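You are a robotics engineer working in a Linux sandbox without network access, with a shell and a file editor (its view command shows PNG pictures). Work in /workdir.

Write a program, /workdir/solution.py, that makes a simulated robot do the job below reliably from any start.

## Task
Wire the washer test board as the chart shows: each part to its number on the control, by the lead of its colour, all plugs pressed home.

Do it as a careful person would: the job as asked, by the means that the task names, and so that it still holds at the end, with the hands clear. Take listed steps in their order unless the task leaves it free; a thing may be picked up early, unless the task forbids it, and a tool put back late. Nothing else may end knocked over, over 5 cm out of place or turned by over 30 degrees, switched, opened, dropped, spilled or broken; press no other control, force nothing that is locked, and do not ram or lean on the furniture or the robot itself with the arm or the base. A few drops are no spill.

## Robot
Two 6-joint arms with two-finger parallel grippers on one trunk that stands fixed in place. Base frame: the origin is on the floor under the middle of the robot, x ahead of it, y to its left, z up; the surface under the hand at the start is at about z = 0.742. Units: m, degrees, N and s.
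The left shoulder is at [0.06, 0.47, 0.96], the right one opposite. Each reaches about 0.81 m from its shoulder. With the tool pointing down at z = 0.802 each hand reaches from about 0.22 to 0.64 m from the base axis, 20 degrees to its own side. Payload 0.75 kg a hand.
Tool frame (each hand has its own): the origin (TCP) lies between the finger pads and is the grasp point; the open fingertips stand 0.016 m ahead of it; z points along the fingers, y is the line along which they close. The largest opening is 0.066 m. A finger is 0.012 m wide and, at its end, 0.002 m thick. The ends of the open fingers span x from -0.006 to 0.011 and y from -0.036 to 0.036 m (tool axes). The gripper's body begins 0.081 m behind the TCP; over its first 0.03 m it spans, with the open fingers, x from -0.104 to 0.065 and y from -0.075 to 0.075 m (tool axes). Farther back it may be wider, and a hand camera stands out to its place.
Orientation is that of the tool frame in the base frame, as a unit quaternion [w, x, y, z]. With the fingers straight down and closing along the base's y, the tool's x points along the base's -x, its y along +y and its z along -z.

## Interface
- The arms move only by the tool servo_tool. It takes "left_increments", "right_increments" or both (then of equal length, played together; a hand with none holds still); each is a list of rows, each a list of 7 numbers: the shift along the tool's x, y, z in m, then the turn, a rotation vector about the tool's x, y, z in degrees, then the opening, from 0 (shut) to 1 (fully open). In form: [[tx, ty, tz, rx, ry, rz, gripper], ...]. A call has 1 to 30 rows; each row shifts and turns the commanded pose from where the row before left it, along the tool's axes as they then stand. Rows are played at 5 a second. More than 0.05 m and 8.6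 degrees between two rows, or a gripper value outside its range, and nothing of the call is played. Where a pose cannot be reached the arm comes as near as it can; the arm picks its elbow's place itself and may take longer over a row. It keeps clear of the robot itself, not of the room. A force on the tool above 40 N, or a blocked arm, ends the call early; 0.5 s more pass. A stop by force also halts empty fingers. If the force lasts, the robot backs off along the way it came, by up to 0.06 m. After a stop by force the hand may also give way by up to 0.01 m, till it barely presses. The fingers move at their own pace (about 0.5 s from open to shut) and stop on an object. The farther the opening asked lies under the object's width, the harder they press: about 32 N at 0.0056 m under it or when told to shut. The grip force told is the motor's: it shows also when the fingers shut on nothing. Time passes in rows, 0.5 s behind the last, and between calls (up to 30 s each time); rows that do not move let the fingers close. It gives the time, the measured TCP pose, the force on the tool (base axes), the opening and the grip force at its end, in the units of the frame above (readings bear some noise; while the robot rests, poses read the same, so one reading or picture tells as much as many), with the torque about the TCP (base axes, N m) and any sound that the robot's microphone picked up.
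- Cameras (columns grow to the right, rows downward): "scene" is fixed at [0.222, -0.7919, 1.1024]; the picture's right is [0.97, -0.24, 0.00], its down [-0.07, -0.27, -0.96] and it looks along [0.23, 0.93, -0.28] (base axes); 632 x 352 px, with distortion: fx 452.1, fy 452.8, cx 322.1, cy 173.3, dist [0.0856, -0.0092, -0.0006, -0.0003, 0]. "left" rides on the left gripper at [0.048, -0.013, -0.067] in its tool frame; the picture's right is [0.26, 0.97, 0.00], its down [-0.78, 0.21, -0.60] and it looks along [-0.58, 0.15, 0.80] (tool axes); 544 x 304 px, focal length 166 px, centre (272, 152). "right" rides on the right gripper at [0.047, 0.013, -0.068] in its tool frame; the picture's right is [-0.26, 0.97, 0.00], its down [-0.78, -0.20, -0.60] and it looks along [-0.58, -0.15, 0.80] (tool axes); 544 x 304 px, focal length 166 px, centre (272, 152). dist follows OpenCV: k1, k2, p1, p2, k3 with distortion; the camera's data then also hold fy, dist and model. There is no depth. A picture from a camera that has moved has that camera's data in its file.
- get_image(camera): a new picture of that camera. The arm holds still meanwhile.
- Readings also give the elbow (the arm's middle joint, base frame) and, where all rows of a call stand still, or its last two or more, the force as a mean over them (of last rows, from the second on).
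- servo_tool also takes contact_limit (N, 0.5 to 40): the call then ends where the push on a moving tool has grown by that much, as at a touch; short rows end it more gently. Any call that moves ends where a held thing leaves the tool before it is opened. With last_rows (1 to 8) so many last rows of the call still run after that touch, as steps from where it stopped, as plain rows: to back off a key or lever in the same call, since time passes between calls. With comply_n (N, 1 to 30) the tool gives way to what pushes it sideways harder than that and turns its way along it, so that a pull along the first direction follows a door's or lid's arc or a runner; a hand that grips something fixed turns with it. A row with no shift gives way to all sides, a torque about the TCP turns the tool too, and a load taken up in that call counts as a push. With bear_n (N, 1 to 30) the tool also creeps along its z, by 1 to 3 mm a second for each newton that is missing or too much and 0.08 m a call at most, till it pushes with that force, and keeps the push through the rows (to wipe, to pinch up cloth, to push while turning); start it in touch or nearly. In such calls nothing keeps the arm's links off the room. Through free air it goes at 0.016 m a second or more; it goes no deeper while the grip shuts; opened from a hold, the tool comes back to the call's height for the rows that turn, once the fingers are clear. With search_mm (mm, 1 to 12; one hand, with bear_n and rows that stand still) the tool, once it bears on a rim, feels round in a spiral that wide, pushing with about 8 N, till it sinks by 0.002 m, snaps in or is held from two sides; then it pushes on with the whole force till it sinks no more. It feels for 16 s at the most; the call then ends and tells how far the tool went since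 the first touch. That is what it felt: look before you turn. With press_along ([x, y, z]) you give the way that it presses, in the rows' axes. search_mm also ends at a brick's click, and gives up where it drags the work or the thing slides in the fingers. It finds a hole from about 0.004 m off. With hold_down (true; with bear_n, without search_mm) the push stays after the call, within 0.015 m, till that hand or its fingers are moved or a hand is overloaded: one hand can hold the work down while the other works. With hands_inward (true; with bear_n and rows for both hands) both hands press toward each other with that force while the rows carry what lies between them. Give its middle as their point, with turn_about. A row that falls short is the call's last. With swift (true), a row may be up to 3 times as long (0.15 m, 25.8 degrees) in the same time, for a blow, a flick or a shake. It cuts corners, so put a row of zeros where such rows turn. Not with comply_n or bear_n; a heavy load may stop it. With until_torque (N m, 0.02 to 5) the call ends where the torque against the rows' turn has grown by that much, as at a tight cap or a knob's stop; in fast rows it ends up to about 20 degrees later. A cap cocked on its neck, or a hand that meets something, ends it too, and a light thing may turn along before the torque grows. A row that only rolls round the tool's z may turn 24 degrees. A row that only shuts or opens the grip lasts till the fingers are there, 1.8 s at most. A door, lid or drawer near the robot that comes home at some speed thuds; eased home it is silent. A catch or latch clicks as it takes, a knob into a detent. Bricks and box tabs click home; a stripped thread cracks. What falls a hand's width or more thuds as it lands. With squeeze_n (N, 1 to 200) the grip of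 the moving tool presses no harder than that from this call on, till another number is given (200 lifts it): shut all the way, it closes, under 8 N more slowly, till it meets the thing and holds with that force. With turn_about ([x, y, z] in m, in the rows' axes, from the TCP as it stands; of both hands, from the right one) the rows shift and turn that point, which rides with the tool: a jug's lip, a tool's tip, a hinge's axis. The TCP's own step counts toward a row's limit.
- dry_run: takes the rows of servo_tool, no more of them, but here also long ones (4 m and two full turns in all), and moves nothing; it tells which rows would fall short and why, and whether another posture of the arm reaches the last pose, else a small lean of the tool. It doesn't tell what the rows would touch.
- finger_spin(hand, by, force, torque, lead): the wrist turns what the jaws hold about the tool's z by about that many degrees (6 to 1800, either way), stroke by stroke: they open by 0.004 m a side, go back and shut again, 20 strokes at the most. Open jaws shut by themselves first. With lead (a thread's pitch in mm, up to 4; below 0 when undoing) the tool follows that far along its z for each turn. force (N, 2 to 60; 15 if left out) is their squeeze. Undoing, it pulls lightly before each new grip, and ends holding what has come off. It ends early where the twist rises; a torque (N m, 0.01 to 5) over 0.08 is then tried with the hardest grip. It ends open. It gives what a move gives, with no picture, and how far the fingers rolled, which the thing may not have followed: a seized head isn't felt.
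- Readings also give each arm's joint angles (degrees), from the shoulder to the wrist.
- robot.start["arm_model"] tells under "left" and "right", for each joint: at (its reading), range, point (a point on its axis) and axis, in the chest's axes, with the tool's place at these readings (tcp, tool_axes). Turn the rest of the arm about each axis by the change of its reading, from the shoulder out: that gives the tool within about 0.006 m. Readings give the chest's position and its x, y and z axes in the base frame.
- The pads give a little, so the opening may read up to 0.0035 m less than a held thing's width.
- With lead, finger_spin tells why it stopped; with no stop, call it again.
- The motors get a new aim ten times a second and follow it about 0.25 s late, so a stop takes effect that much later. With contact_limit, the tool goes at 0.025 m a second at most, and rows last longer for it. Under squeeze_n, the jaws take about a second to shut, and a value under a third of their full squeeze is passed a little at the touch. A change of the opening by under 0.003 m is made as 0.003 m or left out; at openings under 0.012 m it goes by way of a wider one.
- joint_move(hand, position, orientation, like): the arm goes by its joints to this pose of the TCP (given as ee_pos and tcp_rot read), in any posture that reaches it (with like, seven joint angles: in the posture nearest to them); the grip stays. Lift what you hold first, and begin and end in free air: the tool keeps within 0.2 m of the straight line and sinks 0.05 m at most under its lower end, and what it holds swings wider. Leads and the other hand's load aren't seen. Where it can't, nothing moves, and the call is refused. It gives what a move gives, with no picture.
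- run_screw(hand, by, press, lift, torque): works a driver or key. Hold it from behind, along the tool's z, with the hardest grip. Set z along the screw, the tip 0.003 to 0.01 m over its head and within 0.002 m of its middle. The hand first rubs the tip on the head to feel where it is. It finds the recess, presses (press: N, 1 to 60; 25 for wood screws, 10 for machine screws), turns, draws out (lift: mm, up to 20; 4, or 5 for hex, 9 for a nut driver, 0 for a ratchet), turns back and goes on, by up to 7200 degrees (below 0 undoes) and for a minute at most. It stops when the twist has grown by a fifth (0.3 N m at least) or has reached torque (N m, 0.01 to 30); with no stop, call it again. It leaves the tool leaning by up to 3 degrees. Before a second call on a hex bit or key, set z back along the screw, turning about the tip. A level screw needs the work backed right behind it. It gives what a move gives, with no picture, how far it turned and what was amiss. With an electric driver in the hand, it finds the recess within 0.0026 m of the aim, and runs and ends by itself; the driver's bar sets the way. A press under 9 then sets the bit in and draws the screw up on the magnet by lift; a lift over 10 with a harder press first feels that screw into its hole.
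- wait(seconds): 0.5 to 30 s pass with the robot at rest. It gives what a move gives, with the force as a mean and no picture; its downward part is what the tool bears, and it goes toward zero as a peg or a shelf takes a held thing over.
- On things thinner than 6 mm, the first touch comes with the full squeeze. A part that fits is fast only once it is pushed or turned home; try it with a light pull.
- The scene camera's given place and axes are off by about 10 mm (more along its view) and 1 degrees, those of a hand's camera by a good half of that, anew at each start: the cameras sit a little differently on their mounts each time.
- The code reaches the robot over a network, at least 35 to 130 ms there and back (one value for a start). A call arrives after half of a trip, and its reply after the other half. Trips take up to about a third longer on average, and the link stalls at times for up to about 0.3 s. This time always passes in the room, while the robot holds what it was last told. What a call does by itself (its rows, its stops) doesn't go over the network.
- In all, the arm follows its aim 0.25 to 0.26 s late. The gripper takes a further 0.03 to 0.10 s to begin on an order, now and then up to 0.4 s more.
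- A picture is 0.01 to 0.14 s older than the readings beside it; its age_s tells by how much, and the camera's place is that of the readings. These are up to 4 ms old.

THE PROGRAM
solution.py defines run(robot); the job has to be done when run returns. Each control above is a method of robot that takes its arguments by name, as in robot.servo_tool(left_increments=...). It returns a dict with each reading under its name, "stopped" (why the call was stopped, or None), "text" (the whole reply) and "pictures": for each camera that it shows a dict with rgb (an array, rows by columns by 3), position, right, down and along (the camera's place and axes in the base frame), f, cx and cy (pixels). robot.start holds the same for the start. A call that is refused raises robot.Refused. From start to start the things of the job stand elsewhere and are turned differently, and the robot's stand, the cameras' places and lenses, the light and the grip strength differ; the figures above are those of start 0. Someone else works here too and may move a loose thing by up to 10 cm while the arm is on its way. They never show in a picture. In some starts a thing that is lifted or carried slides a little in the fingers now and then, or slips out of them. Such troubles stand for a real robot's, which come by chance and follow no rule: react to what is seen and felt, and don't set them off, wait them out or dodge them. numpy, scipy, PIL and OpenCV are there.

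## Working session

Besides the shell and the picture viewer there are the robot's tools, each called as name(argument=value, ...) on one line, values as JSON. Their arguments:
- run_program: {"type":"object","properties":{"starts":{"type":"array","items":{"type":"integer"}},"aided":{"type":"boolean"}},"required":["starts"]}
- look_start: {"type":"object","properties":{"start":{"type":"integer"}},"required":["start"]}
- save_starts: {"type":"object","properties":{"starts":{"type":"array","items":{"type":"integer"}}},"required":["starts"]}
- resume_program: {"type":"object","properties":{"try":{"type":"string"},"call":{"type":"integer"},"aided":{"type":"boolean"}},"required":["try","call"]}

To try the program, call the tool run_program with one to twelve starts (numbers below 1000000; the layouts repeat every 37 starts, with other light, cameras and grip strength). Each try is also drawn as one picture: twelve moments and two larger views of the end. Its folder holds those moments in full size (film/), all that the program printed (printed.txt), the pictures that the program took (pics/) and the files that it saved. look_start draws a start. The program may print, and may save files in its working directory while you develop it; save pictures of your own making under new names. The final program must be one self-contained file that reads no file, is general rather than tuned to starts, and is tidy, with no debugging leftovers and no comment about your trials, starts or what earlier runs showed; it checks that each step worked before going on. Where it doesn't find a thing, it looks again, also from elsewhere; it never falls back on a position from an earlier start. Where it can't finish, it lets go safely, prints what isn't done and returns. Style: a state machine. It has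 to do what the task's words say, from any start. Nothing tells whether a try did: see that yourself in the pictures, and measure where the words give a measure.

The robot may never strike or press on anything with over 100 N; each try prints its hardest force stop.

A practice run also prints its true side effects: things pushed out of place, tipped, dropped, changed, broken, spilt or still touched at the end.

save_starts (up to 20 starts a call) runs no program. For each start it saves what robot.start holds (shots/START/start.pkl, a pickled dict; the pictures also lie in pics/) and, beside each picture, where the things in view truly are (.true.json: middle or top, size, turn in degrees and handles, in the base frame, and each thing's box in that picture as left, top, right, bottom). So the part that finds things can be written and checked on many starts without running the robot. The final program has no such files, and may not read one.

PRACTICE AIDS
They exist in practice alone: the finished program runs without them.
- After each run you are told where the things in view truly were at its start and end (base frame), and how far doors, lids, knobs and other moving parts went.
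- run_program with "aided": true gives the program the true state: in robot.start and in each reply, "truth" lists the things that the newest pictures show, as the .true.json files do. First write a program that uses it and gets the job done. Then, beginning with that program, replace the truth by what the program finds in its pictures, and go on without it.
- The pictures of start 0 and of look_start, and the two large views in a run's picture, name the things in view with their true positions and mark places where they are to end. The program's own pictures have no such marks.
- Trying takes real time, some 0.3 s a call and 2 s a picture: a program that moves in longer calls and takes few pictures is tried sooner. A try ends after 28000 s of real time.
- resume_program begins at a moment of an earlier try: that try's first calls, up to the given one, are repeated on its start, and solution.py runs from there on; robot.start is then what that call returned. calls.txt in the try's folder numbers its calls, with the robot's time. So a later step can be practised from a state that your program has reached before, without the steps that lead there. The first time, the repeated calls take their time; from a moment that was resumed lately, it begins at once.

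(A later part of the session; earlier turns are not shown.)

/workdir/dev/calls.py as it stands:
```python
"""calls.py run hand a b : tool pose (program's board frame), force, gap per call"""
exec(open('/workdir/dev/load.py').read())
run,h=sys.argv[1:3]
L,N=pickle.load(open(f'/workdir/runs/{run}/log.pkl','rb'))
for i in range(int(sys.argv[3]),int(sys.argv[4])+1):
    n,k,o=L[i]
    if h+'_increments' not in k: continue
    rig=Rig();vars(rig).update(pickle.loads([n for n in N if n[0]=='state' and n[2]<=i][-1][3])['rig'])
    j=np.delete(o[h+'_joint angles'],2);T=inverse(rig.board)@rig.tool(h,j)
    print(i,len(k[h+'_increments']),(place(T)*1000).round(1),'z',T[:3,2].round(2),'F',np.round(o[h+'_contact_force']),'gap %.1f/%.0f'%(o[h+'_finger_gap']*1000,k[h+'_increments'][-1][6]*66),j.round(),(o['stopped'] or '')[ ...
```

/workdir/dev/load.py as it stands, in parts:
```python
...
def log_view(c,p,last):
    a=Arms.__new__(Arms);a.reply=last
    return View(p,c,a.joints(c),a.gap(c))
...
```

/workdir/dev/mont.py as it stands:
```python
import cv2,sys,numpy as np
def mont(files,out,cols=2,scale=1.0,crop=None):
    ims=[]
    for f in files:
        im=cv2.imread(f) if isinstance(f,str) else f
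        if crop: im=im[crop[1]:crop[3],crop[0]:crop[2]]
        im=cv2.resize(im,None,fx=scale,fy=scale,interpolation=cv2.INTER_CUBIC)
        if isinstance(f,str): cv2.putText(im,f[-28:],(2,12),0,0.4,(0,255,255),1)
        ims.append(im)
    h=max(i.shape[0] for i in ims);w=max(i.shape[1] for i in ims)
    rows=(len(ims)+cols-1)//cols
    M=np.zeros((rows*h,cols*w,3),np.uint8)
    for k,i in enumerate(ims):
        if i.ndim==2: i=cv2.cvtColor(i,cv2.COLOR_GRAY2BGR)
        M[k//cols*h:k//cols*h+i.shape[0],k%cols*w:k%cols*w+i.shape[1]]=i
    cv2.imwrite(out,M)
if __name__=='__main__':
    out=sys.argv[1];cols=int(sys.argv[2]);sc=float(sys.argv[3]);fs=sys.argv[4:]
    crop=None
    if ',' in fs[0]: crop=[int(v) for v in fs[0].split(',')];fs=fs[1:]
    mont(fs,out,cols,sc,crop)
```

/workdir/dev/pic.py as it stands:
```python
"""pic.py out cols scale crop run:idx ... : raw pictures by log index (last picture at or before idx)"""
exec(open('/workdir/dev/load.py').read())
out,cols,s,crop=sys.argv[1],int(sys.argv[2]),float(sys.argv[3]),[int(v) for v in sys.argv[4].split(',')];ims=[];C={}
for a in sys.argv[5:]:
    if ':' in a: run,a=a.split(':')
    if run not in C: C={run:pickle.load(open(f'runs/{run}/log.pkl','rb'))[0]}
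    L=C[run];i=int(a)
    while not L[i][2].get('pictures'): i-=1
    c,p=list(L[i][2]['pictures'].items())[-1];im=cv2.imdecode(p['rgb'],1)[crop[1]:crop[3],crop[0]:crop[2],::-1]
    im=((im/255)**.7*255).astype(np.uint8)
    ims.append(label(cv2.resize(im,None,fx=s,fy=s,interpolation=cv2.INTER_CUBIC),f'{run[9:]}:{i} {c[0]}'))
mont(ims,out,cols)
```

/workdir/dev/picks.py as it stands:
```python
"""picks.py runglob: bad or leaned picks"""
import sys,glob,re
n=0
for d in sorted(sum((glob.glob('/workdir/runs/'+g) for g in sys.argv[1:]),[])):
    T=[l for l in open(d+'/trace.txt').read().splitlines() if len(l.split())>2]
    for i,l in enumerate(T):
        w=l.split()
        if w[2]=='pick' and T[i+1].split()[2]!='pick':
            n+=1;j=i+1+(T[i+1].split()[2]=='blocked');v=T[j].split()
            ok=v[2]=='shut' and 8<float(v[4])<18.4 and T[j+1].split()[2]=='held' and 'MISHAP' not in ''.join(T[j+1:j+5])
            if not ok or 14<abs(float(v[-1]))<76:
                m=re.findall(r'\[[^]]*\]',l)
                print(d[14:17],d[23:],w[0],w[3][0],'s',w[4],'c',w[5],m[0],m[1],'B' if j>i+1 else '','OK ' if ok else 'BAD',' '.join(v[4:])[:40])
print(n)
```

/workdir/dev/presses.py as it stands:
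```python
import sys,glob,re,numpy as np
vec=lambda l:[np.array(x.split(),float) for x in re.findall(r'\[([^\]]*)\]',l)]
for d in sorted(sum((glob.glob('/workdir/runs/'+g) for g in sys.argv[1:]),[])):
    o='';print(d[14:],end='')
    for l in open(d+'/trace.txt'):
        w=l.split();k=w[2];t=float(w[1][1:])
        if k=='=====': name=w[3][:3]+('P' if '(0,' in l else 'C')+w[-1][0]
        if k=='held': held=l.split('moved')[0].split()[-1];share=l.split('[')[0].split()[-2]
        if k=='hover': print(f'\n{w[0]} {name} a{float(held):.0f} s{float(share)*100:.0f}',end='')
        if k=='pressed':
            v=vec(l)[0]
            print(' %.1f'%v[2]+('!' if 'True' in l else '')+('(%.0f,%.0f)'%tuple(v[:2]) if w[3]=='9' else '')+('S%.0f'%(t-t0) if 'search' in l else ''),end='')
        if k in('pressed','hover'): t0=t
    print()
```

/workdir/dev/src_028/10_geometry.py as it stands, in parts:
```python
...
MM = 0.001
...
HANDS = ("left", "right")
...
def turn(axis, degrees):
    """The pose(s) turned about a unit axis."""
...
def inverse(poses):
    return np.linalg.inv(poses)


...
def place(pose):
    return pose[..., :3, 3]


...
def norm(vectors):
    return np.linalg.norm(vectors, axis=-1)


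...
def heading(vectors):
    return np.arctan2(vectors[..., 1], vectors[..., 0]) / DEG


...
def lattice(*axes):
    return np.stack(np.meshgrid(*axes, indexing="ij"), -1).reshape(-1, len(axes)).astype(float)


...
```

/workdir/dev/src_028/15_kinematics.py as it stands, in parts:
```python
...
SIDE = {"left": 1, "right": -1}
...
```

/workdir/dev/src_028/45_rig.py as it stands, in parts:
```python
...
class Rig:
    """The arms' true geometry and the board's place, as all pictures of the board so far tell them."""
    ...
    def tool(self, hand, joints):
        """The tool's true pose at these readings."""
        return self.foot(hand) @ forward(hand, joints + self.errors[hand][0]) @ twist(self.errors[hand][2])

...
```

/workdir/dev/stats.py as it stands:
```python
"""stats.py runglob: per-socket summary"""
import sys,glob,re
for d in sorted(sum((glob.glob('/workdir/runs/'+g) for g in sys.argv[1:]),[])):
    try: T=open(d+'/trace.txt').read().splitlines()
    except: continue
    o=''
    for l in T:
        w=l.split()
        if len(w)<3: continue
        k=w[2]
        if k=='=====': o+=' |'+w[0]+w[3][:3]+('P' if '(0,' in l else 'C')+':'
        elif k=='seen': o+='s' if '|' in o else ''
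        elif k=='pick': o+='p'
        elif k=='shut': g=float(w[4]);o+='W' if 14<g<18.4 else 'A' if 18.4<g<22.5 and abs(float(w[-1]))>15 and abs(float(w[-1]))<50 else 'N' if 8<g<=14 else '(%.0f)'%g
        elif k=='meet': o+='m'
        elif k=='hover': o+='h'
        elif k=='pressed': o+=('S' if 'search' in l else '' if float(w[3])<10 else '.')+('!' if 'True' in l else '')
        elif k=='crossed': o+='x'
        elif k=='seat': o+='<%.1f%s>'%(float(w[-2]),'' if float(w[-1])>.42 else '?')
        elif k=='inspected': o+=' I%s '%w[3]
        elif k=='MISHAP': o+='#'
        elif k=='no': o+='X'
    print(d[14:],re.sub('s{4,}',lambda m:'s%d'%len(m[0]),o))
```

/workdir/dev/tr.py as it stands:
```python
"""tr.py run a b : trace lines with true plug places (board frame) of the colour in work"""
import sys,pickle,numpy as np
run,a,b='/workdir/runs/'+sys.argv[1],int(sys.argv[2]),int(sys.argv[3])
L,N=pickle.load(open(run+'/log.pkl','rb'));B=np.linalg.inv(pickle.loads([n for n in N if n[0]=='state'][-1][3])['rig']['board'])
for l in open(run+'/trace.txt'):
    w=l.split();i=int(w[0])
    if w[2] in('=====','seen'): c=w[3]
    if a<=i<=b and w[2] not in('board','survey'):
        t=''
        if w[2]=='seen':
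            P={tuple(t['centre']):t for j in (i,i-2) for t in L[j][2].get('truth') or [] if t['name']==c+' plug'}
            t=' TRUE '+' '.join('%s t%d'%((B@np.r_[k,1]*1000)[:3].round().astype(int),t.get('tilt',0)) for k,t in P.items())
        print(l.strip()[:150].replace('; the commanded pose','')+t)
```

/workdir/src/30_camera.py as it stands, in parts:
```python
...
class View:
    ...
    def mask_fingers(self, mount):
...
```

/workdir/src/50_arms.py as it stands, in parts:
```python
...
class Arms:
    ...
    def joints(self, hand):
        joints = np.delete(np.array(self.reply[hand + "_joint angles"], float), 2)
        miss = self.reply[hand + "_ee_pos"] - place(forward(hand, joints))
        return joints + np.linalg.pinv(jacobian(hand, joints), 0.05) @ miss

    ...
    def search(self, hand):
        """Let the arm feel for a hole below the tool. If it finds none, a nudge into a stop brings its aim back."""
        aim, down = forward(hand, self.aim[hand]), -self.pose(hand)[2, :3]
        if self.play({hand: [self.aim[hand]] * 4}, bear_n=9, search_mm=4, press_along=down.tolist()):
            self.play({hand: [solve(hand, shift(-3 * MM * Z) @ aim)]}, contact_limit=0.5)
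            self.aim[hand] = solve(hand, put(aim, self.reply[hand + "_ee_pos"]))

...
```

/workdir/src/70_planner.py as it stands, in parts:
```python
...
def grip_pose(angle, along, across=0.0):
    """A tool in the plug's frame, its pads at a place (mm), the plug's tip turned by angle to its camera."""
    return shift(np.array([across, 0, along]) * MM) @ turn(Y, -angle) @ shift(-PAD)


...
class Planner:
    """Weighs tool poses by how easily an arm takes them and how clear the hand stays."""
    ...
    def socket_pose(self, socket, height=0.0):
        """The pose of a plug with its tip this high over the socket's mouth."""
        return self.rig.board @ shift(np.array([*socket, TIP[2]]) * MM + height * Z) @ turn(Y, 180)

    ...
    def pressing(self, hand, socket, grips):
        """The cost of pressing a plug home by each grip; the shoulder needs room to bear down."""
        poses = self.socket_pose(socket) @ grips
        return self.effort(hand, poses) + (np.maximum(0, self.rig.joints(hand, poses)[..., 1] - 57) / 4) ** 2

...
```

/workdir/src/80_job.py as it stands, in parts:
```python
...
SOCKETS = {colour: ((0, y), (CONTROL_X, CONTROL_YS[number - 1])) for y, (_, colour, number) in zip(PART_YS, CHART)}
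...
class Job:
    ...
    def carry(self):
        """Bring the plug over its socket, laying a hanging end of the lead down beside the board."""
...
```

```bash
cd /workdir; python3 dev/stats.py '033_*' '028_*'; python3 dev/calls.py 033_start80 left 388 402; python3 dev/calls.py 033_start80 left 710 722; python3 dev/calls.py 033_start80 right 710 722; for r in 034 035 036 037 039 040; do echo $r; tail -5 runs/${r}_start80/trace.txt | cut -c1-150; done
```

```text
028_start37  |47greP:sppWmWWh.!.! |96greC:sppNmNWh....!.! |154yelP:sppWmWWh..!.! |207yelC:sppNmNWh..!.! |265redP:sppWmWh..!.! |314redC:sppNmWWh.!.! |363blaP:sppWmWh.!.! |404blaC:sppWmWh.!.! |444bluC:sppWmWWh.!.! |498bluP:s7ppW#m#mNWh..!.! I9  |624blaP:ssppWmWWh..!.! I10 
028_start38  |47greP:sppWmWWh..!.! |99greC:sppNmNWhSh..!.! |167yelP:sppWmWWh.!.! |216yelC:sppWmWWhS.h.!.! |286redP:sppWmWh.!.! |329redC:ssppNmNWh..!.! |385blaP:sppWmWhShShS.hSmWWh.!.! |502blaC:ssppWmWh.!.! |549bluC:sppWm(21)Wh.......... |614bluP:sppWmWh..!.! I10 
028_start39  |47greP:sppWm(21)WWh..!.! |103greC:sppWmWWh.!.! |151yelP:sppWmWWh.!.! |204yelC:sppWmNWh..!.! |252redP:sppWmWh.!.! |295redC:ssppWmWWh.!.! |351blaP:sppW# |368blaP:sppWmWhSh.!.! |423blaC:ssppWmWWh.!.! |479bluC:sppWmWh.!.! |523bluP:sppWmNWh.!.! I10 
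028_start41  |47greP:sppWmWWhS.!.! |98greC:sppWmWWh.!.! |149yelP:sppWmWWh.!.! |203yelC:sppWmWWh...!.! |260redP:sppWmWh..!.! |305redC:sppWmWWh..!.! |359blaP:sppWmWhSh.!.! |412blaC:ssppWmWWh.!.! |471bluC:sppWmWh..!.! |516bluP:sppWmNWhS.!.! I10 
028_start70  |47greP:sppWm(21)WWh..!.! |106greC:sppWmWWh.!.! |157yelP:sppWmWWh.!.! |208yelC:sppWmWWh.!.! |256redP:sppWmWh..!.! |302redC:sppWmNWh..!.! |351blaP:sppW# |369blaP:sppWmWh..!.! |412blaC:sppWmWhS..... |465blaC:sppWmWWhS.!.! |515bluC:sppWmWWh.!.! |563bluP:ssppWmWh..!.! I10 
028_start72  |47greP:sppWmWWh.!.! |97greC:sppWmWWhS.!.! |147yelP:sppWmWWh.!.! |196yelC:spp(20) |211yelC:sppWmWWh..!.! |265redP:sppWmWh..!.! |312redC:sppNmWNWh..!.! |374blaP:sppWmWh.!.! |416blaC:sssppNmWWh.!.! |476bluC:sppWmWh.!.! |518bluP:sppWmWWh.!.! I10 
033_start101  |50greP:sppWmWWh.!.!<0.0> |102greC:s7p |168greC:sppWmWWh.!.!<-0.4> |226bluC:sppWmWh..!.!<-0.2> |274bluP:sppNmNWh.!.!<0.1> |326blaP:sppWmWh.!.!<0.3> |374blaC:ssppNmNWxhS..!.!<-0.3> |446redP:sppWmWh.!.!<0.1> |496redC:sppNmNAh..# |556redC:<3.0?>A..<1.3?>(0) |574redC:s7 |633yelP:sppWmWWh.!.!<0.4> |686yelC:sppNmWh.!.!<-0.3> |737redC:s7 |797redC:s7 |857redC:s7<0.8><0.9><0.9><0.4><0.8><0.1><-1.2><-1.2><0.1> I9 
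033_start107  |47greP:sppWmWWh..!.!<0.5> |110greC:sppNmNWh.!.!<0.1> |167bluC:sppWmAmNAhS.hS.....<-1.1>A.<3.6>A.!.!<0.4> |286bluP:sppNmNmWWh.!.!<-0.1> |360blaP:sppWm#mWhS..!.!<0.3> |469blaC:sppWmWh.!.!<-0.5> |518redP:sppW# |539redP:sppWmWh.!.!<0.3> |589redC:sppNmNWh..!.!<-0.2> |643yelP:sppWmWWh.!.!<0.7> |696yelC:sppWmWWxh..!.!<-0.2><0.7><1.1><1.5><1.7><0.8><-0.8><0.3><0.1><1.2><0.7><-0.1><0.3> I10 
033_start109  |47greP:sppWmWWh.!.!<-0.0> |102greC:spp(19) |121greC:sppA |136greC:s5pp(18) |203bluC:spp# |220bluC:spp# |236bluC:spp# |252bluP:sppWmWh.!.!<0.4> |302blaP:sppWmWxhSxhSxhSxhSmNWxhSxh.!.!<0.3> |455blaC:sppWmAh.....<0.8> |501redP:sppWmWh.!.!<0.2> |554redC:ssppWmWWxh..!.!<-0.3> |630yelP:sppWmWWh.!.!<0.7> |694yelC:ssppNmWWh..!.!<-0.3> |757greC:s7ppNmWWh.!.!<-0.0> |874bluC:sssppA |905bluC:sppNmN#mWhShSh.....hSmNWh.!.!<-0.5><1.0><0.9><0.5><-0.3><0.1><1.5><1.7><2.2><1.2><1.7><1.2><-0.4><0.1> I9  |1135blaP:<1.8>W.....<-0.2><0.9><1.4><1.1><0.7><-0.5><-0.3><0.5><1.5><1.2><1.4><1.2><-0.2><0.0> I10 
033_start75  |47greP:sppWmWWhS.....<5.0>W.....<2.4>W.!.!<1.5> |129greC:sppWmWWh..!.!<0.1> |195bluC:sppWmAh.!.!<-0.0> |246bluP:sppWmWh.!.!<0.4> |294blaP:sppWmWhS..!.!<0.4> |346blaC:ssppWmWh..!.!<0.0> |411redP:sppWmWxh..!.!<0.1> |459redC:sppWmWWxh..!.!<-0.7> |514yelP:sppWmWWh..!.!<0.2> |573yelC:sppNmNWh..!.!<-0.0><0.7><2.0><1.8><0.4><1.0><-0.4><2.1><-0.3><-1.1><1.2><1.3><1.6><1.9><0.1><0.2> I9  |660greP:<1.7>W.....<0.8><1.0><1.9><1.3><0.3><1.2><0.2><3.5><-0.2><-0.7><1.6><0.8><0.5><0.0><-0.6> I10 
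033_start80  |47greP:sppWmWWh.!.!<0.6> |101greC:sppNmWWxhSh..!.!<1.3> |168bluC:sppWmWh..!.!<0.2> |219bluP:sppWmWWhS..!.!<0.3> |282blaP:sppWmWxh.!.!<0.1> |333blaC:ssppNmNAh..!.!<0.4> |393redP:#######<3.6?><3.3?><3.4?><1.4><0.7><1.3><1.0><0.2><-0.1><2.6><2.9><2.3> I4  |435blaP:<4.4?>(0) |444blaP:sspp# |464blaC:<3.0>A...<4.3>A....<0.9> |490redP:sppWmWh...!.!<0.9> |537redC:ssppNmNWh..!.!<0.1> |599yelP:sppWmWWh..!.!<0.5> |658yelC:sppWmWWh.!.!<0.7> |715blaP:#######<3.4?><-2.4?><3.2?><1.9><1.7><0.8><0.9><0.8><1.2><1.5><1.0><0.1><0.6><1.1> I8  |760redP:<2.0?>(0) |769blaP:spp |780blaP:s10pp# |850redP:ssppNmNWh.!.!<0.7><1.0><1.3><1.3><0.9><0.3><0.4><1.3><1.8><1.3><0.2><0.4><1.1> I9 
033_start91  |47greP:sppWm(24)(22)WWxh.!.!<0.7> |119greC:sppNmWWNWh..!.!<-0.1> |188bluC:spp# |206bluC:spp(20) |223bluC:sppWmWh.!.!<-0.3> |269bluP:sppNmW(21)(21)Wh.!.!<0.9> |335blaP:sppWmWxhSxhS.!.!<0.8> |404blaC:ssppNm(22)WNWh.!.!<-0.1> |487redP:sppWm# |507redP:sppWm(23)(21)W#mNWhS.!.!<0.7> |602redC:s6p |666redC:s6p |730redC:s8p |799yelP:spp(22) |817yelP:sppWmNWhS.....<1.9>W..!.!<0.7> |895yelC:sppNmWhS.....<4.4>A....<1.9>A..!.!<0.1> |975redC:s7p |1040redC:s7pp# |1119redC:s6pp#<0.7><1.8><1.7><1.9><1.6><1.6><1.2><1.7><1.9><2.0><0.9><-0.1><-0.0><-0.1><0.2> I7  |1218greP:<1.4>W.....<1.0> |1234yelP:<0.6><0.5><1.5><2.0><1.9><1.4><0.6><0.9><0.4><-0.0><-0.1><0.2> I8  |1264blaP:<0.9><2.3><0.7><1.9><1.5><0.8><1.0><0.4><-0.0><-0.4><0.0> I9 
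033_start94  |47greP:sppWmWWh.!.!<0.4> |102greC:ssppWmWWh..!.!<-0.6> |164bluC:sppWmWxhS.....<1.2>W.!.!<-0.3> |227bluP:sppWmWWh.!.!<0.4> |286blaP:sppWmWh.!.!<0.1> |335blaC:sppNmNWh.!.!<-0.3> |393redP:sppWmWhS.!.!<0.5> |444redC:sppNmWWh.!.!<-0.1> |500yelP:sppWmWWh.!.!<0.7> |557yelC:ssppNmNWh.!.!<-0.4><0.8><0.5><-1.0><0.7><1.3><0.0><0.2><-0.0><-0.9><-0.5><-1.8> I10 
033_start96  |47greP:spp(0) |65greP:sppA |88greP:spp(0) |104greC:spp(0) |125greC:s |131greC:ssppA |158bluP:sppWmWWh..!.!<0.6> |217bluC:sppNmWWh.!.!<0.4> |270blaP:sppWmWh.!.!<0.1> |315blaC:sppNmWxh.!.!<1.9>W.....<-0.0> |372redP:sppWmWh..!.!<0.9> |425redC:sppWmNWxh..!.!<0.3> |478yelP:sppWmWWh.!.!<0.8> |531yelC:sppWmNWh..!.!<0.1> |591greP:s4 |618greP:s5ppA |699greP:s6 |771greC:s5ppWmNAhS.mWAh.!.!<-0.6><1.1><1.3><0.9><0.6><0.4><0.3><0.3><-0.1><0.3><-0.7> I9 
710 12 [129.   51.7  25.3] z [ 0.81  0.01 -0.59] F [-10.   9.  20.] gap 17.1/0 [ 51.  62.  51. -60.  43.  87.] 
711 11 [129.3  51.3  26.6] z [ 0.8   0.01 -0.59] F [-8.  6.  3.] gap 17.1/0 [ 51.  62.  50. -60.  43.  86.] 
712 2 [130.   49.   27.8] z [ 0.81  0.   -0.59] F [-5.  5.  1.] gap 31.8/32 [ 51.  62.  50. -60.  43.  86.] 
714 2 [130.   49.   27.8] z [ 0.81  0.   -0.59] F [-4.  6.  0.] gap 31.8/32 [ 51.  62.  50. -60.  43.  86.] 
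715 2 [92.1 55.5 43.8] z [ 0.8   0.01 -0.6 ] F [ 6. -8. -3.] gap 32.1/32 [ 54.  53.  64. -64.  43.  94.] 
716 13 [ 42.8 128.3  68. ] z [ 0.61  0.19 -0.77] F [-2.  4.  0.] gap 32.1/32 [ 52.  41.  77. -46.  53.  71.] stopped in row 7 
717 2 [ 43.6 127.7  68.9] z [ 0.61  0.19 -0.77] F [-3.  4.  0.] gap 32.1/32 [ 52.  41.  77. -46.  53.  71.] 
718 4 [ 27.1 141.7  68.3] z [ 0.58  0.25 -0.78] F [ 4. -1. -7.] gap 31.5/32 [ 52.  39.  79. -45.  57.  74.] stopped in row 4 
719 2 [ 27.1 141.7  68.3] z [ 0.58  0.25 -0.78] F [ 2. -0. -6.] gap 31.5/32 [ 52.  39.  79. -45.  57.  74.] 
720 4 [ 22.3 147.8  65.4] z [ 0.56  0.28 -0.78] F [ 5. -2. -8.] gap 31.5/32 [ 53.  39.  79. -45.  59.  75.] stopped in row 4 
721 2 [ 22.2 147.9  64.5] z [ 0.56  0.28 -0.78] F [ 5. -2. -8.] gap 31.5/32 [ 53.  40.  79. -45.  59.  75.] 
722 4 [ 17.5 154.7  62.6] z [ 0.53  0.32 -0.78] F [  8.  -5. -10.] gap 31.5/32 [ 53.  40.  79. -44.  61.  76.] stopped in row 4 
034

035

036
1 t678 free 0 0.07 0
037
4 t1183 held 0.05 0 0 [35 -14.1 35] [2.0 -3.5 -4.8] [2.3 -6.5 2.7]
5 t1188 STOP stopped in row 13 (left hand): the force on the tool changed by as much as was asked; the commanded pose now lies on the row's line, as f
5 t1188 held 0 0 -50 [5.8 -1.0 -25] [0.2 -0.8 -3.5] [1.1 -2.9 4.7]
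6 t1197 STOP stopped in row 24 (left hand): the force on the tool changed by as much as was asked; the commanded pose now lies on the row's line, as f
6 t1197 held 0 0 50 [-2.2 7.5 39] [1.2 -1.8 -5.5] [5.9 -3.8 0.9]
039

040
1 t1171 STOP stopped in row 16 (left hand): the force on the tool changed by as much as was asked; the commanded pose now lies on the row's line, as f
1 t1171 held 0 0 0 0 [6.3 19.2 116]
2 t1185 free 0.04 0 0 30
```

```bash
cd /workdir; python3 dev/picks.py '033_*'; python3 dev/tr.py 033_start96 47 158 | cut -c1-220
```

```text
033 101 168 r s 0.371 c 1.76 [24 -195 -24] [-0.7 -9.6 -56]  BAD (134.7, -104) right
033 101 644 l s 0.735 c 2.28 [143 238 -38] [57 -2.1 -0.8]  OK  17.1 [6.4 1.8 13.4] 82.5 -15.2
033 107 296 r s 0.786 c 8.75 [111 -201 -30] [27 -41 -29]  OK  11 [-7.1 -1.1 14.3] 97.4 60.2
033 107 529 r s 0.795 c 0.245 [-65 -249 -39] [57 -0.6 -0.2]  BAD 16.9 [14.6 -0.0 15.0] -105 -5.12
033 109 112 r s 0.691 c 1.87 [51 -288 -33] [-43 -32 -19.1]  BAD 18.6 [8.5 -0.3 11.1] 82.6 -14.9
033 109 131 r s 0.703 c 1.58 [51 -288 -33] [-45 -31 -18.6]  BAD 18.9 [7.9 -0.7 13.0] 75.3 -15.2
033 109 196 r s 0.676 c 1.87 [51 -288 -33] [-44 -32 -18.7]  BAD 18.4 [8.0 0.7 13.0] 82.4 -15.1
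033 109 214 l s 0.715 c 0.349 [-82 298 -37] [57 -1.8 -2.9]  BAD in row 1 (left hand): the force on the t
033 109 230 l s 0.72 c 0.468 [-82 298 -37] [57 -1.4 -3.3]  BAD in row 1 (left hand): the force on the t
033 109 246 l s 0.745 c 0.26 [-82 298 -37] [-57 -0.1 -2.6]  BAD in row 1 (left hand): the force on the t
033 109 824 r s 0.524 c 12.3 [-34 -102 -12.1] [-14.0 -26 -49]  OK  11 [6.8 -1.0 24] 37.4 -55
033 109 896 r s 0.772 c 11.7 [-11.9 -227 -31] [36 35 -28]  BAD 20 [7.3 -0.8 15.3] 67.4 -30
033 80 460 r s 0.539 c 10.7 [118 -149 -25] [-5.8 -57 -0.4]  BAD in row 2 (right hand): the force on the 
033 80 780 r s 0.477 c 18.1 [117 -146 -23] [-26 -51 -0.8]  BAD (0, -144) right
033 80 846 r s 0.623 c 18 [117 -146 -23] [-27 -51 -1.2]  BAD in row 2 (right hand): the force on the 
033 91 199 l s 0.775 c 0.0718 [-109 259 -37] [57 -1.3 -2.3]  BAD in row 2 (left hand): the force on the t
033 91 216 l s 0.795 c 0.202 [-61 258 -37] [57 -2.2 -3.3] B BAD in row 1 (left hand): the force on the t
033 91 497 r s 0.783 c 2.18 [-18.4 -212 -32] [-49 10.9 -28]  BAD 17 [13.4 -0.3 13.8] -97.5 15
033 91 666 l s 0.254 c 1.47 [-17.1 25 2.7] [-0.6 -39 42]  BAD (134.7, 104) left
033 91 730 l s 0.247 c 11.5 [-20 26 2.9] [24 -29 43]  BAD (134.7, 104) left
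033 91 799 r s 0.37 c 6.87 [26 -80 16.4] [-24 -40 34]  BAD (0, 144) left
033 91 810 l s 0.844 c 1.27 [152 237 -38] [57 -2.0 -2.4] B BAD in row 1 (left hand): the force on the t
033 91 1040 l s 0.405 c 10.4 [-27 13.2 -1.8] [-34 -45 -13.4]  BAD (134.7, 104) left
033 91 1113 r s 0.542 c 1.52 [23 -83 22] [-39 -39 14.2]  BAD in row 2 (right hand): the force on the 
033 91 1181 r s 0.506 c 2.11 [26 -83 19.0] [-38 -41 10.1]  BAD in row 2 (right hand): the force on the 
033 96 57 r s 0.749 c 9.52 [202 -269 -40] [57 2.5 -1.1]  BAD 0 [4.3 -5.7 19.8] 60.3 25.4
033 96 75 r s 0.702 c 3.1 [152 -257 -40] [57 -0.3 -0.7] B BAD 19 [5.2 -3.0 17.7] 74.8 20.2
033 96 98 r s 0.758 c 12.4 [216 -269 -40] [57 2.6 -1.2]  BAD 0 [4.1 -6.3 19.1] 67.5 30.2
033 96 114 r s 0.779 c 17.6 [235 -276 -41] [57 2.8 -0.9]  BAD 0 [1.6 -7.0 20] 59.7 35.1
033 96 147 r s 0.703 c 3.15 [153 -257 -41] [57 0.3 0.5]  BAD 18.9 [5.1 -2.4 17.4] 74.8 15.3
033 96 688 r s 0.683 c 3.45 [146 -257 -40] [57 1.0 -1.1] B BAD 18.9 [0.8 3.3 17.7] -67.5 15.1
033 96 841 r s 0.697 c 2.37 [140 -256 -40] [57 -1.3 -2.5] B OK  18.2 [6.8 -3.0 17.6] 67.2 15.3
107
47 t61 seen yellow [117 260 -40 81] [161 282 -40 81] [162 282 -40 48] [117 260 -40 49] [160 281 -39 35] TRUE [124 253 -38] t90 [168 275 -38] t90
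47 t61 seen red [-46 -285 -40 65] [-3.6 -307 -39 66] [-5.6 -308 -39 38] [-46 -284 -40 28] [-45 -283 -36 33] TRUE [ -48 -288  -38] t90 [  -6 -311  -38] t90
47 t61 seen blue [-60 270 -39 69] [-99 242 -39 75] [-61 272 -40 35] [-101 247 -39 34] [-103 247 -43 24] TRUE [-92 239 -38] t90 [-53 266 -38] t90
47 t61 seen green [155 -258 -40 69] [202 -270 -40 67] [157 -262 -43 37] [202 -270 -40 42] [198 -267 -38 27] TRUE [ 153 -264  -38] t90 [ 200 -277  -38] t90
47 t61 seen black [51 274 -40 75] [10.4 286 -40 76] [51 276 -36 37] [11.1 287 -41 34] [50 275 -34 33] TRUE [ 18 281 -38] t89 [ 57 269 -38] t88
47 t61 ===== green (0, -72) right
53 t97 seen green [202 -270 -40 72] [155 -259 -38 64] [201 -273 -38 37] [202 -272 -37 38] [155 -260 -39 38] TRUE [ 153 -264  -38] t90 [ 200 -277  -38] t90
55 t104 pick right 0.742 9.36 [202 -270 -39] [57 2.7 -1.7] [-13.1 -59 -23]
57 t105 pick right 0.749 9.52 [202 -269 -40] [57 2.5 -1.1] [-13.1 -59 -23]
63 t111 shut right 0 [4.3 -5.7 19.8] 60.3 25.4
65 t113 ===== green (0, -72) right
71 t122 seen green [217 -269 -40 68] [151 -257 -39 62] [217 -269 -41 36] [151 -258 -39 31] [152 -258 -38 33] TRUE [ 149 -263  -38] t90 [ 214 -276  -38] t90
73 t128 pick right 0.697 3.13 [152 -257 -40] [57 0.1 -0.1] [-9.8 -75 -12.8]
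75 t130 pick right 0.702 3.1 [152 -257 -40] [57 -0.3 -0.7] [-13.1 -74 -17.0]
85 t138 blocked [0.8 0.6 2.0]
86 t140 shut right 19 [5.2 -3.0 17.7] 74.8 20.2
88 t142 ===== green (0, -72) right
94 t150 seen green [217 -269 -40 68] [152 -258 -39 56] [216 -270 -39 38] [154 -261 -40 33] [151 -265 -32 22] TRUE [ 151 -263  -38] t90 [ 214 -276  -38] t90
96 t157 pick right 0.754 11.9 [217 -269 -40] [57 3.3 -1.5] [-13.1 -59 -23]
98 t159 pick right 0.758 12.4 [216 -269 -40] [57 2.6 -1.2] [-17.7 -66 -26]
102 t164 shut right 0 [4.1 -6.3 19.1] 67.5 30.2
104 t167 ===== green (134.7, -104) right
110 t174 seen green [235 -275 -41 71] [153 -258 -39 53] [234 -276 -39 48] [156 -256 -43 22] [235 -276 -39 54] TRUE [ 151 -263  -38] t90 [ 232 -283  -38] t90
112 t181 pick right 0.744 17.7 [235 -275 -41] [57 2.6 -0.2] [-18.3 -58 -32]
114 t183 pick right 0.779 17.6 [235 -276 -41] [57 2.8 -0.9] [-18.3 -58 -32]
123 t191 shut right 0 [1.6 -7.0 20] 59.7 35.1
125 t194 ===== green (134.7, -104) right
131 t202 seen green [260 -294 -40 70] [153 -257 -41 56] [154 -263 -42 33] [258 -298 -40 38] [153 -256 -33 37] TRUE [ 151 -263  -38] t90 [ 258 -302  -38] t90
131 t202 ===== green (134.7, -104) right
137 t208 seen green [258 -295 -37 51] [258 -295 -40 37] [153 -257 -39 57] [154 -258 -39 34] [259 -296 -40 28] TRUE [ 151 -263  -38] t90 [ 258 -302  -38] t90
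143 t214 seen green [152 -258 -39 64] [260 -294 -40 53] [151 -260 -39 34] [256 -296 -39 36] [154 -260 -42 19.5] TRUE [ 151 -263  -38] t90 [ 258 -302  -38] t90
145 t221 pick right 0.689 3.14 [153 -257 -40] [57 1.3 -0.3] [-9.8 -75 -12.8]
147 t223 pick right 0.703 3.15 [153 -257 -41] [57 0.3 0.5] [-9.8 -75 -12.8]
156 t231 shut right 18.9 [5.1 -2.4 17.4] 74.8 15.3
158 t233 ===== blue (0, 0) left
```

```bash
cd /workdir; python3 dev/calls.py 033_start109 left 210 220; python3 dev/tr.py 033_start109 203 220 | cut -c1-220; python3 dev/pic.py view/a.png 2 2 100,40,450,304 033_start109:212 214
```

```text
211 9 [-101.6  256.4   35. ] z [ 0.18  0.36 -0.92] F [0. 1. 3.] gap 43.9/44 [ 51.  23. 113. -27.  58. -46.] 
213 2 [-93.3 270.8  -5.8] z [ 0.18  0.38 -0.91] F [ 1. -1.  2.] gap 43.9/44 [ 49.  29. 114. -31.  52. -43.] 
215 2 [-90.3 274.7 -17.1] z [ 0.13  0.41 -0.9 ] F [-4.  3.  5.] gap 27.6/28 [ 48.  32. 112. -29.  54. -47.] 
216 2 [-89.4 274.4 -18.4] z [ 0.14  0.41 -0.9 ] F [-8. -4. 28.] gap 26.7/28 [ 48.  32. 112. -30.  53. -47.] 
217 1 [-89.3 274.5 -17.7] z [ 0.14  0.41 -0.9 ] F [-1.  0.  4.] gap 27.8/28 [ 48.  32. 112. -30.  53. -47.] stopped in row 1 
218 2 [-89.5 274.8 -17.6] z [ 0.14  0.41 -0.9 ] F [-1. -2.  4.] gap 31.5/32 [ 48.  32. 112. -30.  54. -47.] 
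219 4 [-100.   241.9   52.8] z [ 0.14  0.41 -0.9 ] F [-1.  0. -3.] gap 32.0/32 [ 52.  24. 107. -25.  66. -50.] 
220 18 [-135.1  386.3  239.8] z [-0.   -0.01 -1.  ] F [ 3. -1.  1.] gap 32.0/32 [ 20. -19. 118.  -1.  82.  17.] 
203 t304 ===== blue (134.7, -52) right
210 t315 seen blue [-82 298 -40 68] [-66 283 -40 65] [-66 284 -37 40] [-68 283 -37 35] [-77 297 -42 33] TRUE [-84 298 -38] t90 [-68 282 -38] t90
212 t320 pick left 0.696 0.27 [-82 298 -39] [57 -1.3 -2.4] [-150 -0.0 100]
214 t321 pick left 0.715 0.349 [-82 298 -37] [57 -1.8 -2.9] [-147 6.4 98]
217 t325 STOP stopped in row 1 (left hand): the force on the tool passed its limit at 45 N (the readings are from after the stop) 
217 t325 MISHAP pick stopped in row 1 (left hand): the force on the tool passed its limit at 45 N (the readings are from after the stop); the commande
220 t332 ===== blue (134.7, -52) right
```

View /workdir/view/a.png

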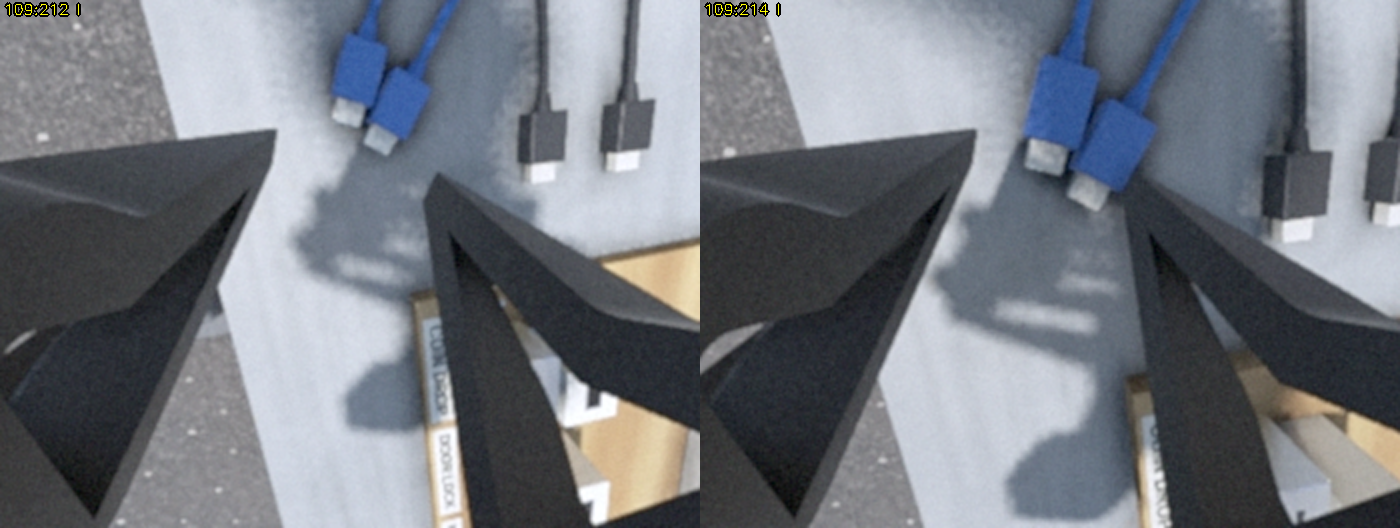

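```bash
cd /workdir; ls shots | wc -l; ls shots/0 shots/0/pics; cat > dev/near.py <<'E'
import glob,json,numpy as np
for s in sorted(int(d.split('/')[1]) for d in glob.glob('shots/*')):
    T={}
    for f in glob.glob(f'shots/{s}/**/*.true.json',recursive=True):
        j=json.load(open(f));j=j if isinstance(j,list) else j.get('things',j)
        for t in j:
            if 'plug' in t['name']: T[t['name'],tuple(np.round(t['centre'],3))]=t
    P=np.array([k[1] for k in T]);N=[k[0][:3] for k in T]
    D=np.linalg.norm(P[:,None]-P,axis=-1)+np.eye(len(P));i,j=np.unravel_index(D.argmin(),D.shape)
    R=np.hypot(P[:,0]-.06,.47-abs(P[:,1]))
    far=max(min(R[k] for k in range(len(P)) if N[k]==c) for c in set(N))
    print(s,len(P),'%.0f'%(D.min()*1000),N[i],N[j],'far %.0f'%(far*1000),end=' | ')
E
python3 dev/near.py
```

```text
40
shots/0:
pics
start.pkl

shots/0/pics:
000_left.json
000_left.png
000_left.true.json
000_right.json
000_right.png
000_right.true.json
000_scene.json
000_scene.png
000_scene.true.json
0 10 41 blu bla far 558 | 1 10 48 red red far 540 | 2 10 44 yel bla far 481 | 3 10 35 blu blu far 542 | 4 9 48 blu blu far 603 | 5 10 47 yel yel far 496 | 6 10 47 red red far 610 | 7 9 47 yel yel far 468 | 8 10 47 yel yel far 508 | 9 10 45 gre gre far 520 | 10 10 47 gre gre far 589 | 11 10 48 bla bla far 445 | 12 10 48 yel yel far 582 | 13 10 42 bla bla far 473 | 14 9 48 yel yel far 477 | 15 10 47 gre gre far 504 | 16 10 48 red red far 540 | 17 10 43 gre gre far 632 | 18 10 42 bla bla far 600 | 19 10 31 blu blu far 511 | 20 10 47 bla bla far 548 | 21 10 48 blu blu far 656 | 22 10 41 bla bla far 657 | 23 10 47 blu blu far 495 | 24 10 47 red red far 515 | 25 10 47 yel yel far 555 | 26 10 47 red red far 523 | 27 10 48 bla bla far 643 | 28 10 40 blu bla far 454 | 29 10 47 blu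 blu far 470 | 30 10 48 blu blu far 523 | 31 10 48 red red far 511 | 32 10 45 blu blu far 585 | 33 10 47 gre gre far 555 | 34 10 47 yel yel far 533 | 35 10 23 blu blu far 543 | 36 10 47 bla bla far 597 | 37 10 41 blu bla far 558 | 38 10 48 red red far 540 | 39 10 44 yel bla far 481 | 
```

```bash
cd /workdir; cat > dev/across.py <<'E'
exec(open('/workdir/dev/load.py').read())
for d in sorted(sum((glob.glob('/workdir/runs/'+g) for g in sys.argv[1:]),[])):
    L,N=pickle.load(open(d+'/log.pkl','rb'));rig=Rig();vars(rig).update(pickle.loads([n for n in N if n[0]=='state'][-1][3])['rig'])
    class A: pass
    a=A();a.rig=rig;p=Planner(a,set())
    print(d[14:],(place(rig.board)/MM).round(),heading(rig.board[:,0]).round())
    for c,(_,s) in SOCKETS.items():
        o=[]
        for rolls in ((0,),(32,-32)):
            angles, rolls = lattice(np.arange(25, 73, 2.5), rolls).T
            grips = turn(Z, rolls) @ grip_pose(angles, p.REAR)
            costs = np.array([p.pressing(hand, s, grips) - SIDE[hand] * s[1] / 40 for hand in HANDS])+((angles - 30) / 18) ** 2
            h,g=np.unravel_index(costs.argmin(), costs.shape)
            o.append((costs.min().round(1),HANDS[h][0],angles[g],rig.joints(HANDS[h],p.socket_pose(s)@grips[g]).round()))
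        if o[0][0]>o[1][0]+2: print('  ',c,*o[0],'|',*o[1])
E
python3 dev/across.py '033_*' '028_*'; python3 dev/presses.py '033_*' | grep -E "start|C[lr] a[456]"
```

```text
028_start37 [391.  73. 785.] 5.0
   blue 1.9 l 35.0 [ 52.  56.  51. -34.  56.  71.] | -0.4 r 35.0 [48. 58. 48. -9. 41. 18.]
028_start38 [464.  44. 786.] 6.0
   blue 13.5 r 62.5 [ 51.  67.  43. -69.  42.  89.] | 1.9 r 45.0 [41. 60. 48. -5. 27.  6.]
   black 2.9 l 47.5 [ 47.  61.  48. -46.  51.  80.] | 0.7 l 32.5 [38. 56. 51. -6. 42. 19.]
028_start39 [336. -74. 781.] -2.0
028_start41 [306. -74. 783.] 0.0
028_start70 [422.  61. 790.] 5.0
   blue 5.3 l 50.0 [ 53.  62.  47. -52.  53.  84.] | 0.2 r 40.0 [ 47.  57.  51. -13.  31.  16.]
028_start72 [401. -50. 794.] 2.0
033_start101 [440. -84. 786.] -6.0
   yellow 4.3 r 47.5 [ 50.  61.  48. -51.  53.  82.] | 1.9 r 32.5 [ 42.  55.  53. -13.  42.  24.]
   red 2.8 l 52.5 [ 52.  63.  47. -59.  42.  79.] | -1.1 l 40.0 [44. 58. 51. -9. 31.  8.]
033_start107 [421.  60. 790.] 5.0
   blue 5.2 l 50.0 [ 53.  62.  47. -52.  53.  84.] | 0.1 r 40.0 [ 47.  57.  51. -14.  31.  17.]
033_start109 [449.   1. 778.] 2.0
   black 110.8 r 60.0 [ 53.  68.  43. -65.  49.  91.] | 1.5 l 40.0 [ 45.  58.  51. -19.  34.  23.]
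033_start75 [463.  44. 789.] 6.0
   blue 11.5 r 60.0 [ 51.  67.  42. -64.  43.  84.] | 1.6 r 45.0 [41. 60. 48. -5. 27.  6.]
   black 2.7 l 47.5 [ 47.  60.  48. -46.  51.  80.] | 0.6 l 32.5 [38. 56. 51. -7. 42. 20.]
033_start80 [451. -20. 787.] -3.0
   yellow 1.9 l 50.0 [ 50.  61.  49. -52.  44.  79.] | -0.3 l 35.0 [42. 58. 48. -5. 39. 11.]
   black 6.0 r 52.5 [ 51.  63.  45. -58.  54.  86.] | 0.8 r 35.0 [ 42.  57.  49. -14.  42.  23.]
033_start91 [430. -70. 783.] -7.0
   yellow 5.2 r 50.0 [ 51.  62.  48. -51.  56.  84.] | 1.9 r 32.5 [ 43.  55.  53. -12.  44.  25.]
033_start94 [394. -30. 792.] 1.0
033_start96 [438. 105. 787.] 8.0
   green 10.4 r 60.0 [ 52.  67.  42. -65.  45.  88.] | 0.2 r 45.0 [43. 60. 48. -5. 29. 10.]
033_start101
547 redCl a43 s62 1.4 1.8(1,0) 4.5(1,0) 5.6 8.5 5.1 13.4
727 yelCr a49 s68 0.4 0.5(-0,1) 4.1(-1,1) 9.2! 9.4!
033_start107
158 greCr a44 s66 1.5 3.7(0,0) 9.1! 9.5!
235 bluCr a40 s71 0.5 0.5(-1,-0) 0.4(-0,-0) 6.0(-2,-0)S20 3.0
033_start109
488 blaCl a40 s62 2.0 2.7(0,-0) 4.3(1,0) 6.0 7.4 7.6 8.2 9.0
746 yelCl a41 s60 1.8 2.0(-0,0) 4.0(-0,-0) 6.4 9.3! 9.3!
1007 bluCr a47 s60 0.5 0.5(-2,1) 0.8(-2,2) 0.9(-6,3)S20
1025 bluCr a63 s58 0.7 0.7(-3,8) 0.8(-4,9) 1.0(-3,8)S21
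1040 bluCr a54 s64 2.1 4.7(-1,1) 6.3 6.2 6.5 6.7 6.8
1056 bluCr a44 s66 0.7 0.8(1,1) 1.0(-0,3) 2.0(-2,4)S21
1098 bluCr a44 s63 2.0 4.0(-0,0) 9.4! 9.7! 8.4 8.5 8.6 8.7 8.8
033_start75
184 greCr a47 s69 0.1 1.7(-2,0) 4.0(-2,1) 6.0 9.5! 9.4!
236 bluCr a47 s64 0.8 1.1(-1,1) 3.8(-0,1) 8.8! 9.5!
400 blaCl a46 s54 0.4 1.7(-1,0) 3.7(-1,-0) 6.4 9.8! 10.0!
033_start80
706 yelCl a54 s74 0.4 3.2(-0,-0) 8.4! 8.7!
033_start91
936 yelCr a48 s72 0.1 0.5(-1,-1) 2.3(-0,-0) 6.1(3,0)S20 4.5 4.8 5.0 5.3 5.3 2.6 4.6 6.4 13.5 7.4 8.5! 9.0! 8.9 9.0 9.1 10.4 10.6
033_start94
033_start96
260 bluCl a40 s78 1.4 2.7(1,-1) 3.7(0,-1) 8.9! 9.4!
880 greCr a42 s70 0.6 0.6(1,1) 0.8(-0,2) 4.3(3,-1)S20 1.7
924 greCr a43 s70 2.2 4.0(-0,1) 10.0! 10.6!
```

```bash
cd /workdir; cat dev/t_seat.py; cat > dev/t_seat2.py <<'E'
exec(open('/workdir/dev/load.py').read())
import re
note=lambda *a:None
D=[]
for d in sorted(sum((glob.glob('/workdir/runs/'+g) for g in sys.argv[1:]),[])):
    L,N=pickle.load(open(d+'/log.pkl','rb'));z0=min(t['centre'][2] for t in L[0][2]['truth'] if 'plug' in t['name'])
    for l in open(d+'/trace.txt'):
        w=l.split()
        if w[2]!='seat': continue
        i=int(w[0]);s=eval(re.search(r'\(.*\)',l)[0]);st=[n for n in N if n[0]=='state' and n[2]<i][-1]
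        rig=Rig();vars(rig).update(pickle.loads(st[3])['rig'])
        c,p=list(L[i][2]['pictures'].items())[0];p=dict(p,rgb=cv2.imdecode(p['rgb'],1))
        last=[o for _,_,o in L[:i+1] if 'left_ee_pos' in o][-1]
        v=log_view(c,p,last);v.mask_fingers(rig.mount[c]);v.pose=rig.tool(c,v.joints)@rig.mount[c]
        tr=[(t['centre'][2]-z0)/MM for t in L[i][2]['truth'] if 'plug' in t['name'] and norm(carry(inverse(rig.board),np.array([t['centre']]))[0,:2]/MM-s)<12]
        D.append((d[14:],i,st[1],s,v,rig.board,tr[0] if tr else None))
pickle.dump([(a,b,c,s,vars(v),B,t) for a,b,c,s,v,B,t in D],open('/tmp/seat.pkl','wb'));print(len(D))
E
python3 dev/t_seat2.py '033_start10*' 033_start75 033_start80 033_start94 033_start96
```

```text
exec(open('/workdir/dev/load.py').read())
if 'seat_gap' not in dir():
  def seat_gap(view, board, socket):
    body = Outline()
    body.box(*((-half, half) for half in BODY - 0.3), 1.5)
    spread = np.diag([0.4 * MM, 0.4 * MM, 3 * MM, 2 * DEG, 2 * DEG, 2 * DEG])
    mouth = board @ shift(np.array([*socket, -4]) * MM)
    fit = fit_edges([view], body, lambda _, values: mouth @ twist(values) @ shift(17.5 * MM * Z), spread, (7, 4, 3))
    return fit.values[2] + 1.5 * MM, fit
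R=[]
for d in sorted(sum((glob.glob('/workdir/runs/'+g) for g in sys.argv[1:]),[])):
    L,N=load_log(d);S=[x for x in N if x[0]=='state'];z0=np.median([t['centre'][2] for t in L[0][2]['truth'] if 'plug' in t['name']])
    for i,c,p,last,tr in log_pics(L):
        st=pickle.loads([x for x in S if x[2]<max(i,1)][-1][3])
        if not st['job']['seated']: continue
        rig=Rig();vars(rig).update(st['rig']);v=None
        a=Arms.__new__(Arms);a.reply=last;eye=place(inverse(rig.board)@rig.tool(c,a.joints(c))@rig.mount[c])
        for so in st['job']['seated']:
            P=np.array([*so,12])*MM;dist=norm(eye-P);el=np.arcsin(unit(eye-P)[2])/DEG
            if dist>.17 or el>60: continue
            if v is None:
                v=log_view(c,p,last);v.mask_fingers(rig.mount[c]);v.pose=rig.tool(c,v.joints)@rig.mount[c];b0=inverse(v.pose)@rig.board;b,bf=fit_board(v,b0,1)
            if sample(v.clear,v.project(carry(b,P+lattice((-6,6),(-9,9),(-12,14))*MM))).min()<.99: continue
            T=[t for t in tr if 'plug' in t['name'] and norm(carry(inverse(rig.board),np.array([t['centre']]))[0]-P)<.015]
            if not T: continue
            g,f=seat_gap(v,b,so);g0,f0=seat_gap(v,b0,so)
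            R.append((int(d.split('start')[1]),i,so[0],so[1],dist/MM,el,(T[0]['centre'][2]-z0)/MM-51.5,g/MM,g0/MM,f.share,bf.share,bf.met))
R=np.array(R);pickle.dump(R,open('/tmp/seat.pkl','wb'))
for lo,hi in((0,20),(20,30),(30,40),(40,50),(50,60)):
  for d0,d1 in((0,120),(120,170)):
    m=(R[:,5]>lo)&(R[:,5]<=hi)&(R[:,4]>d0)&(R[:,4]<=d1)&(R[:,9]>.45)
    if m.sum()>2: print(lo,d0,m.sum(),np.percentile(R[m,7]-R[m,6],[2,16,50,84,98]).round(1),np.percentile(R[m,8]-R[m,6],[2,16,50,84,98]).round(1))
print(R[R[:,6]>1][:25].round(1))
221
```

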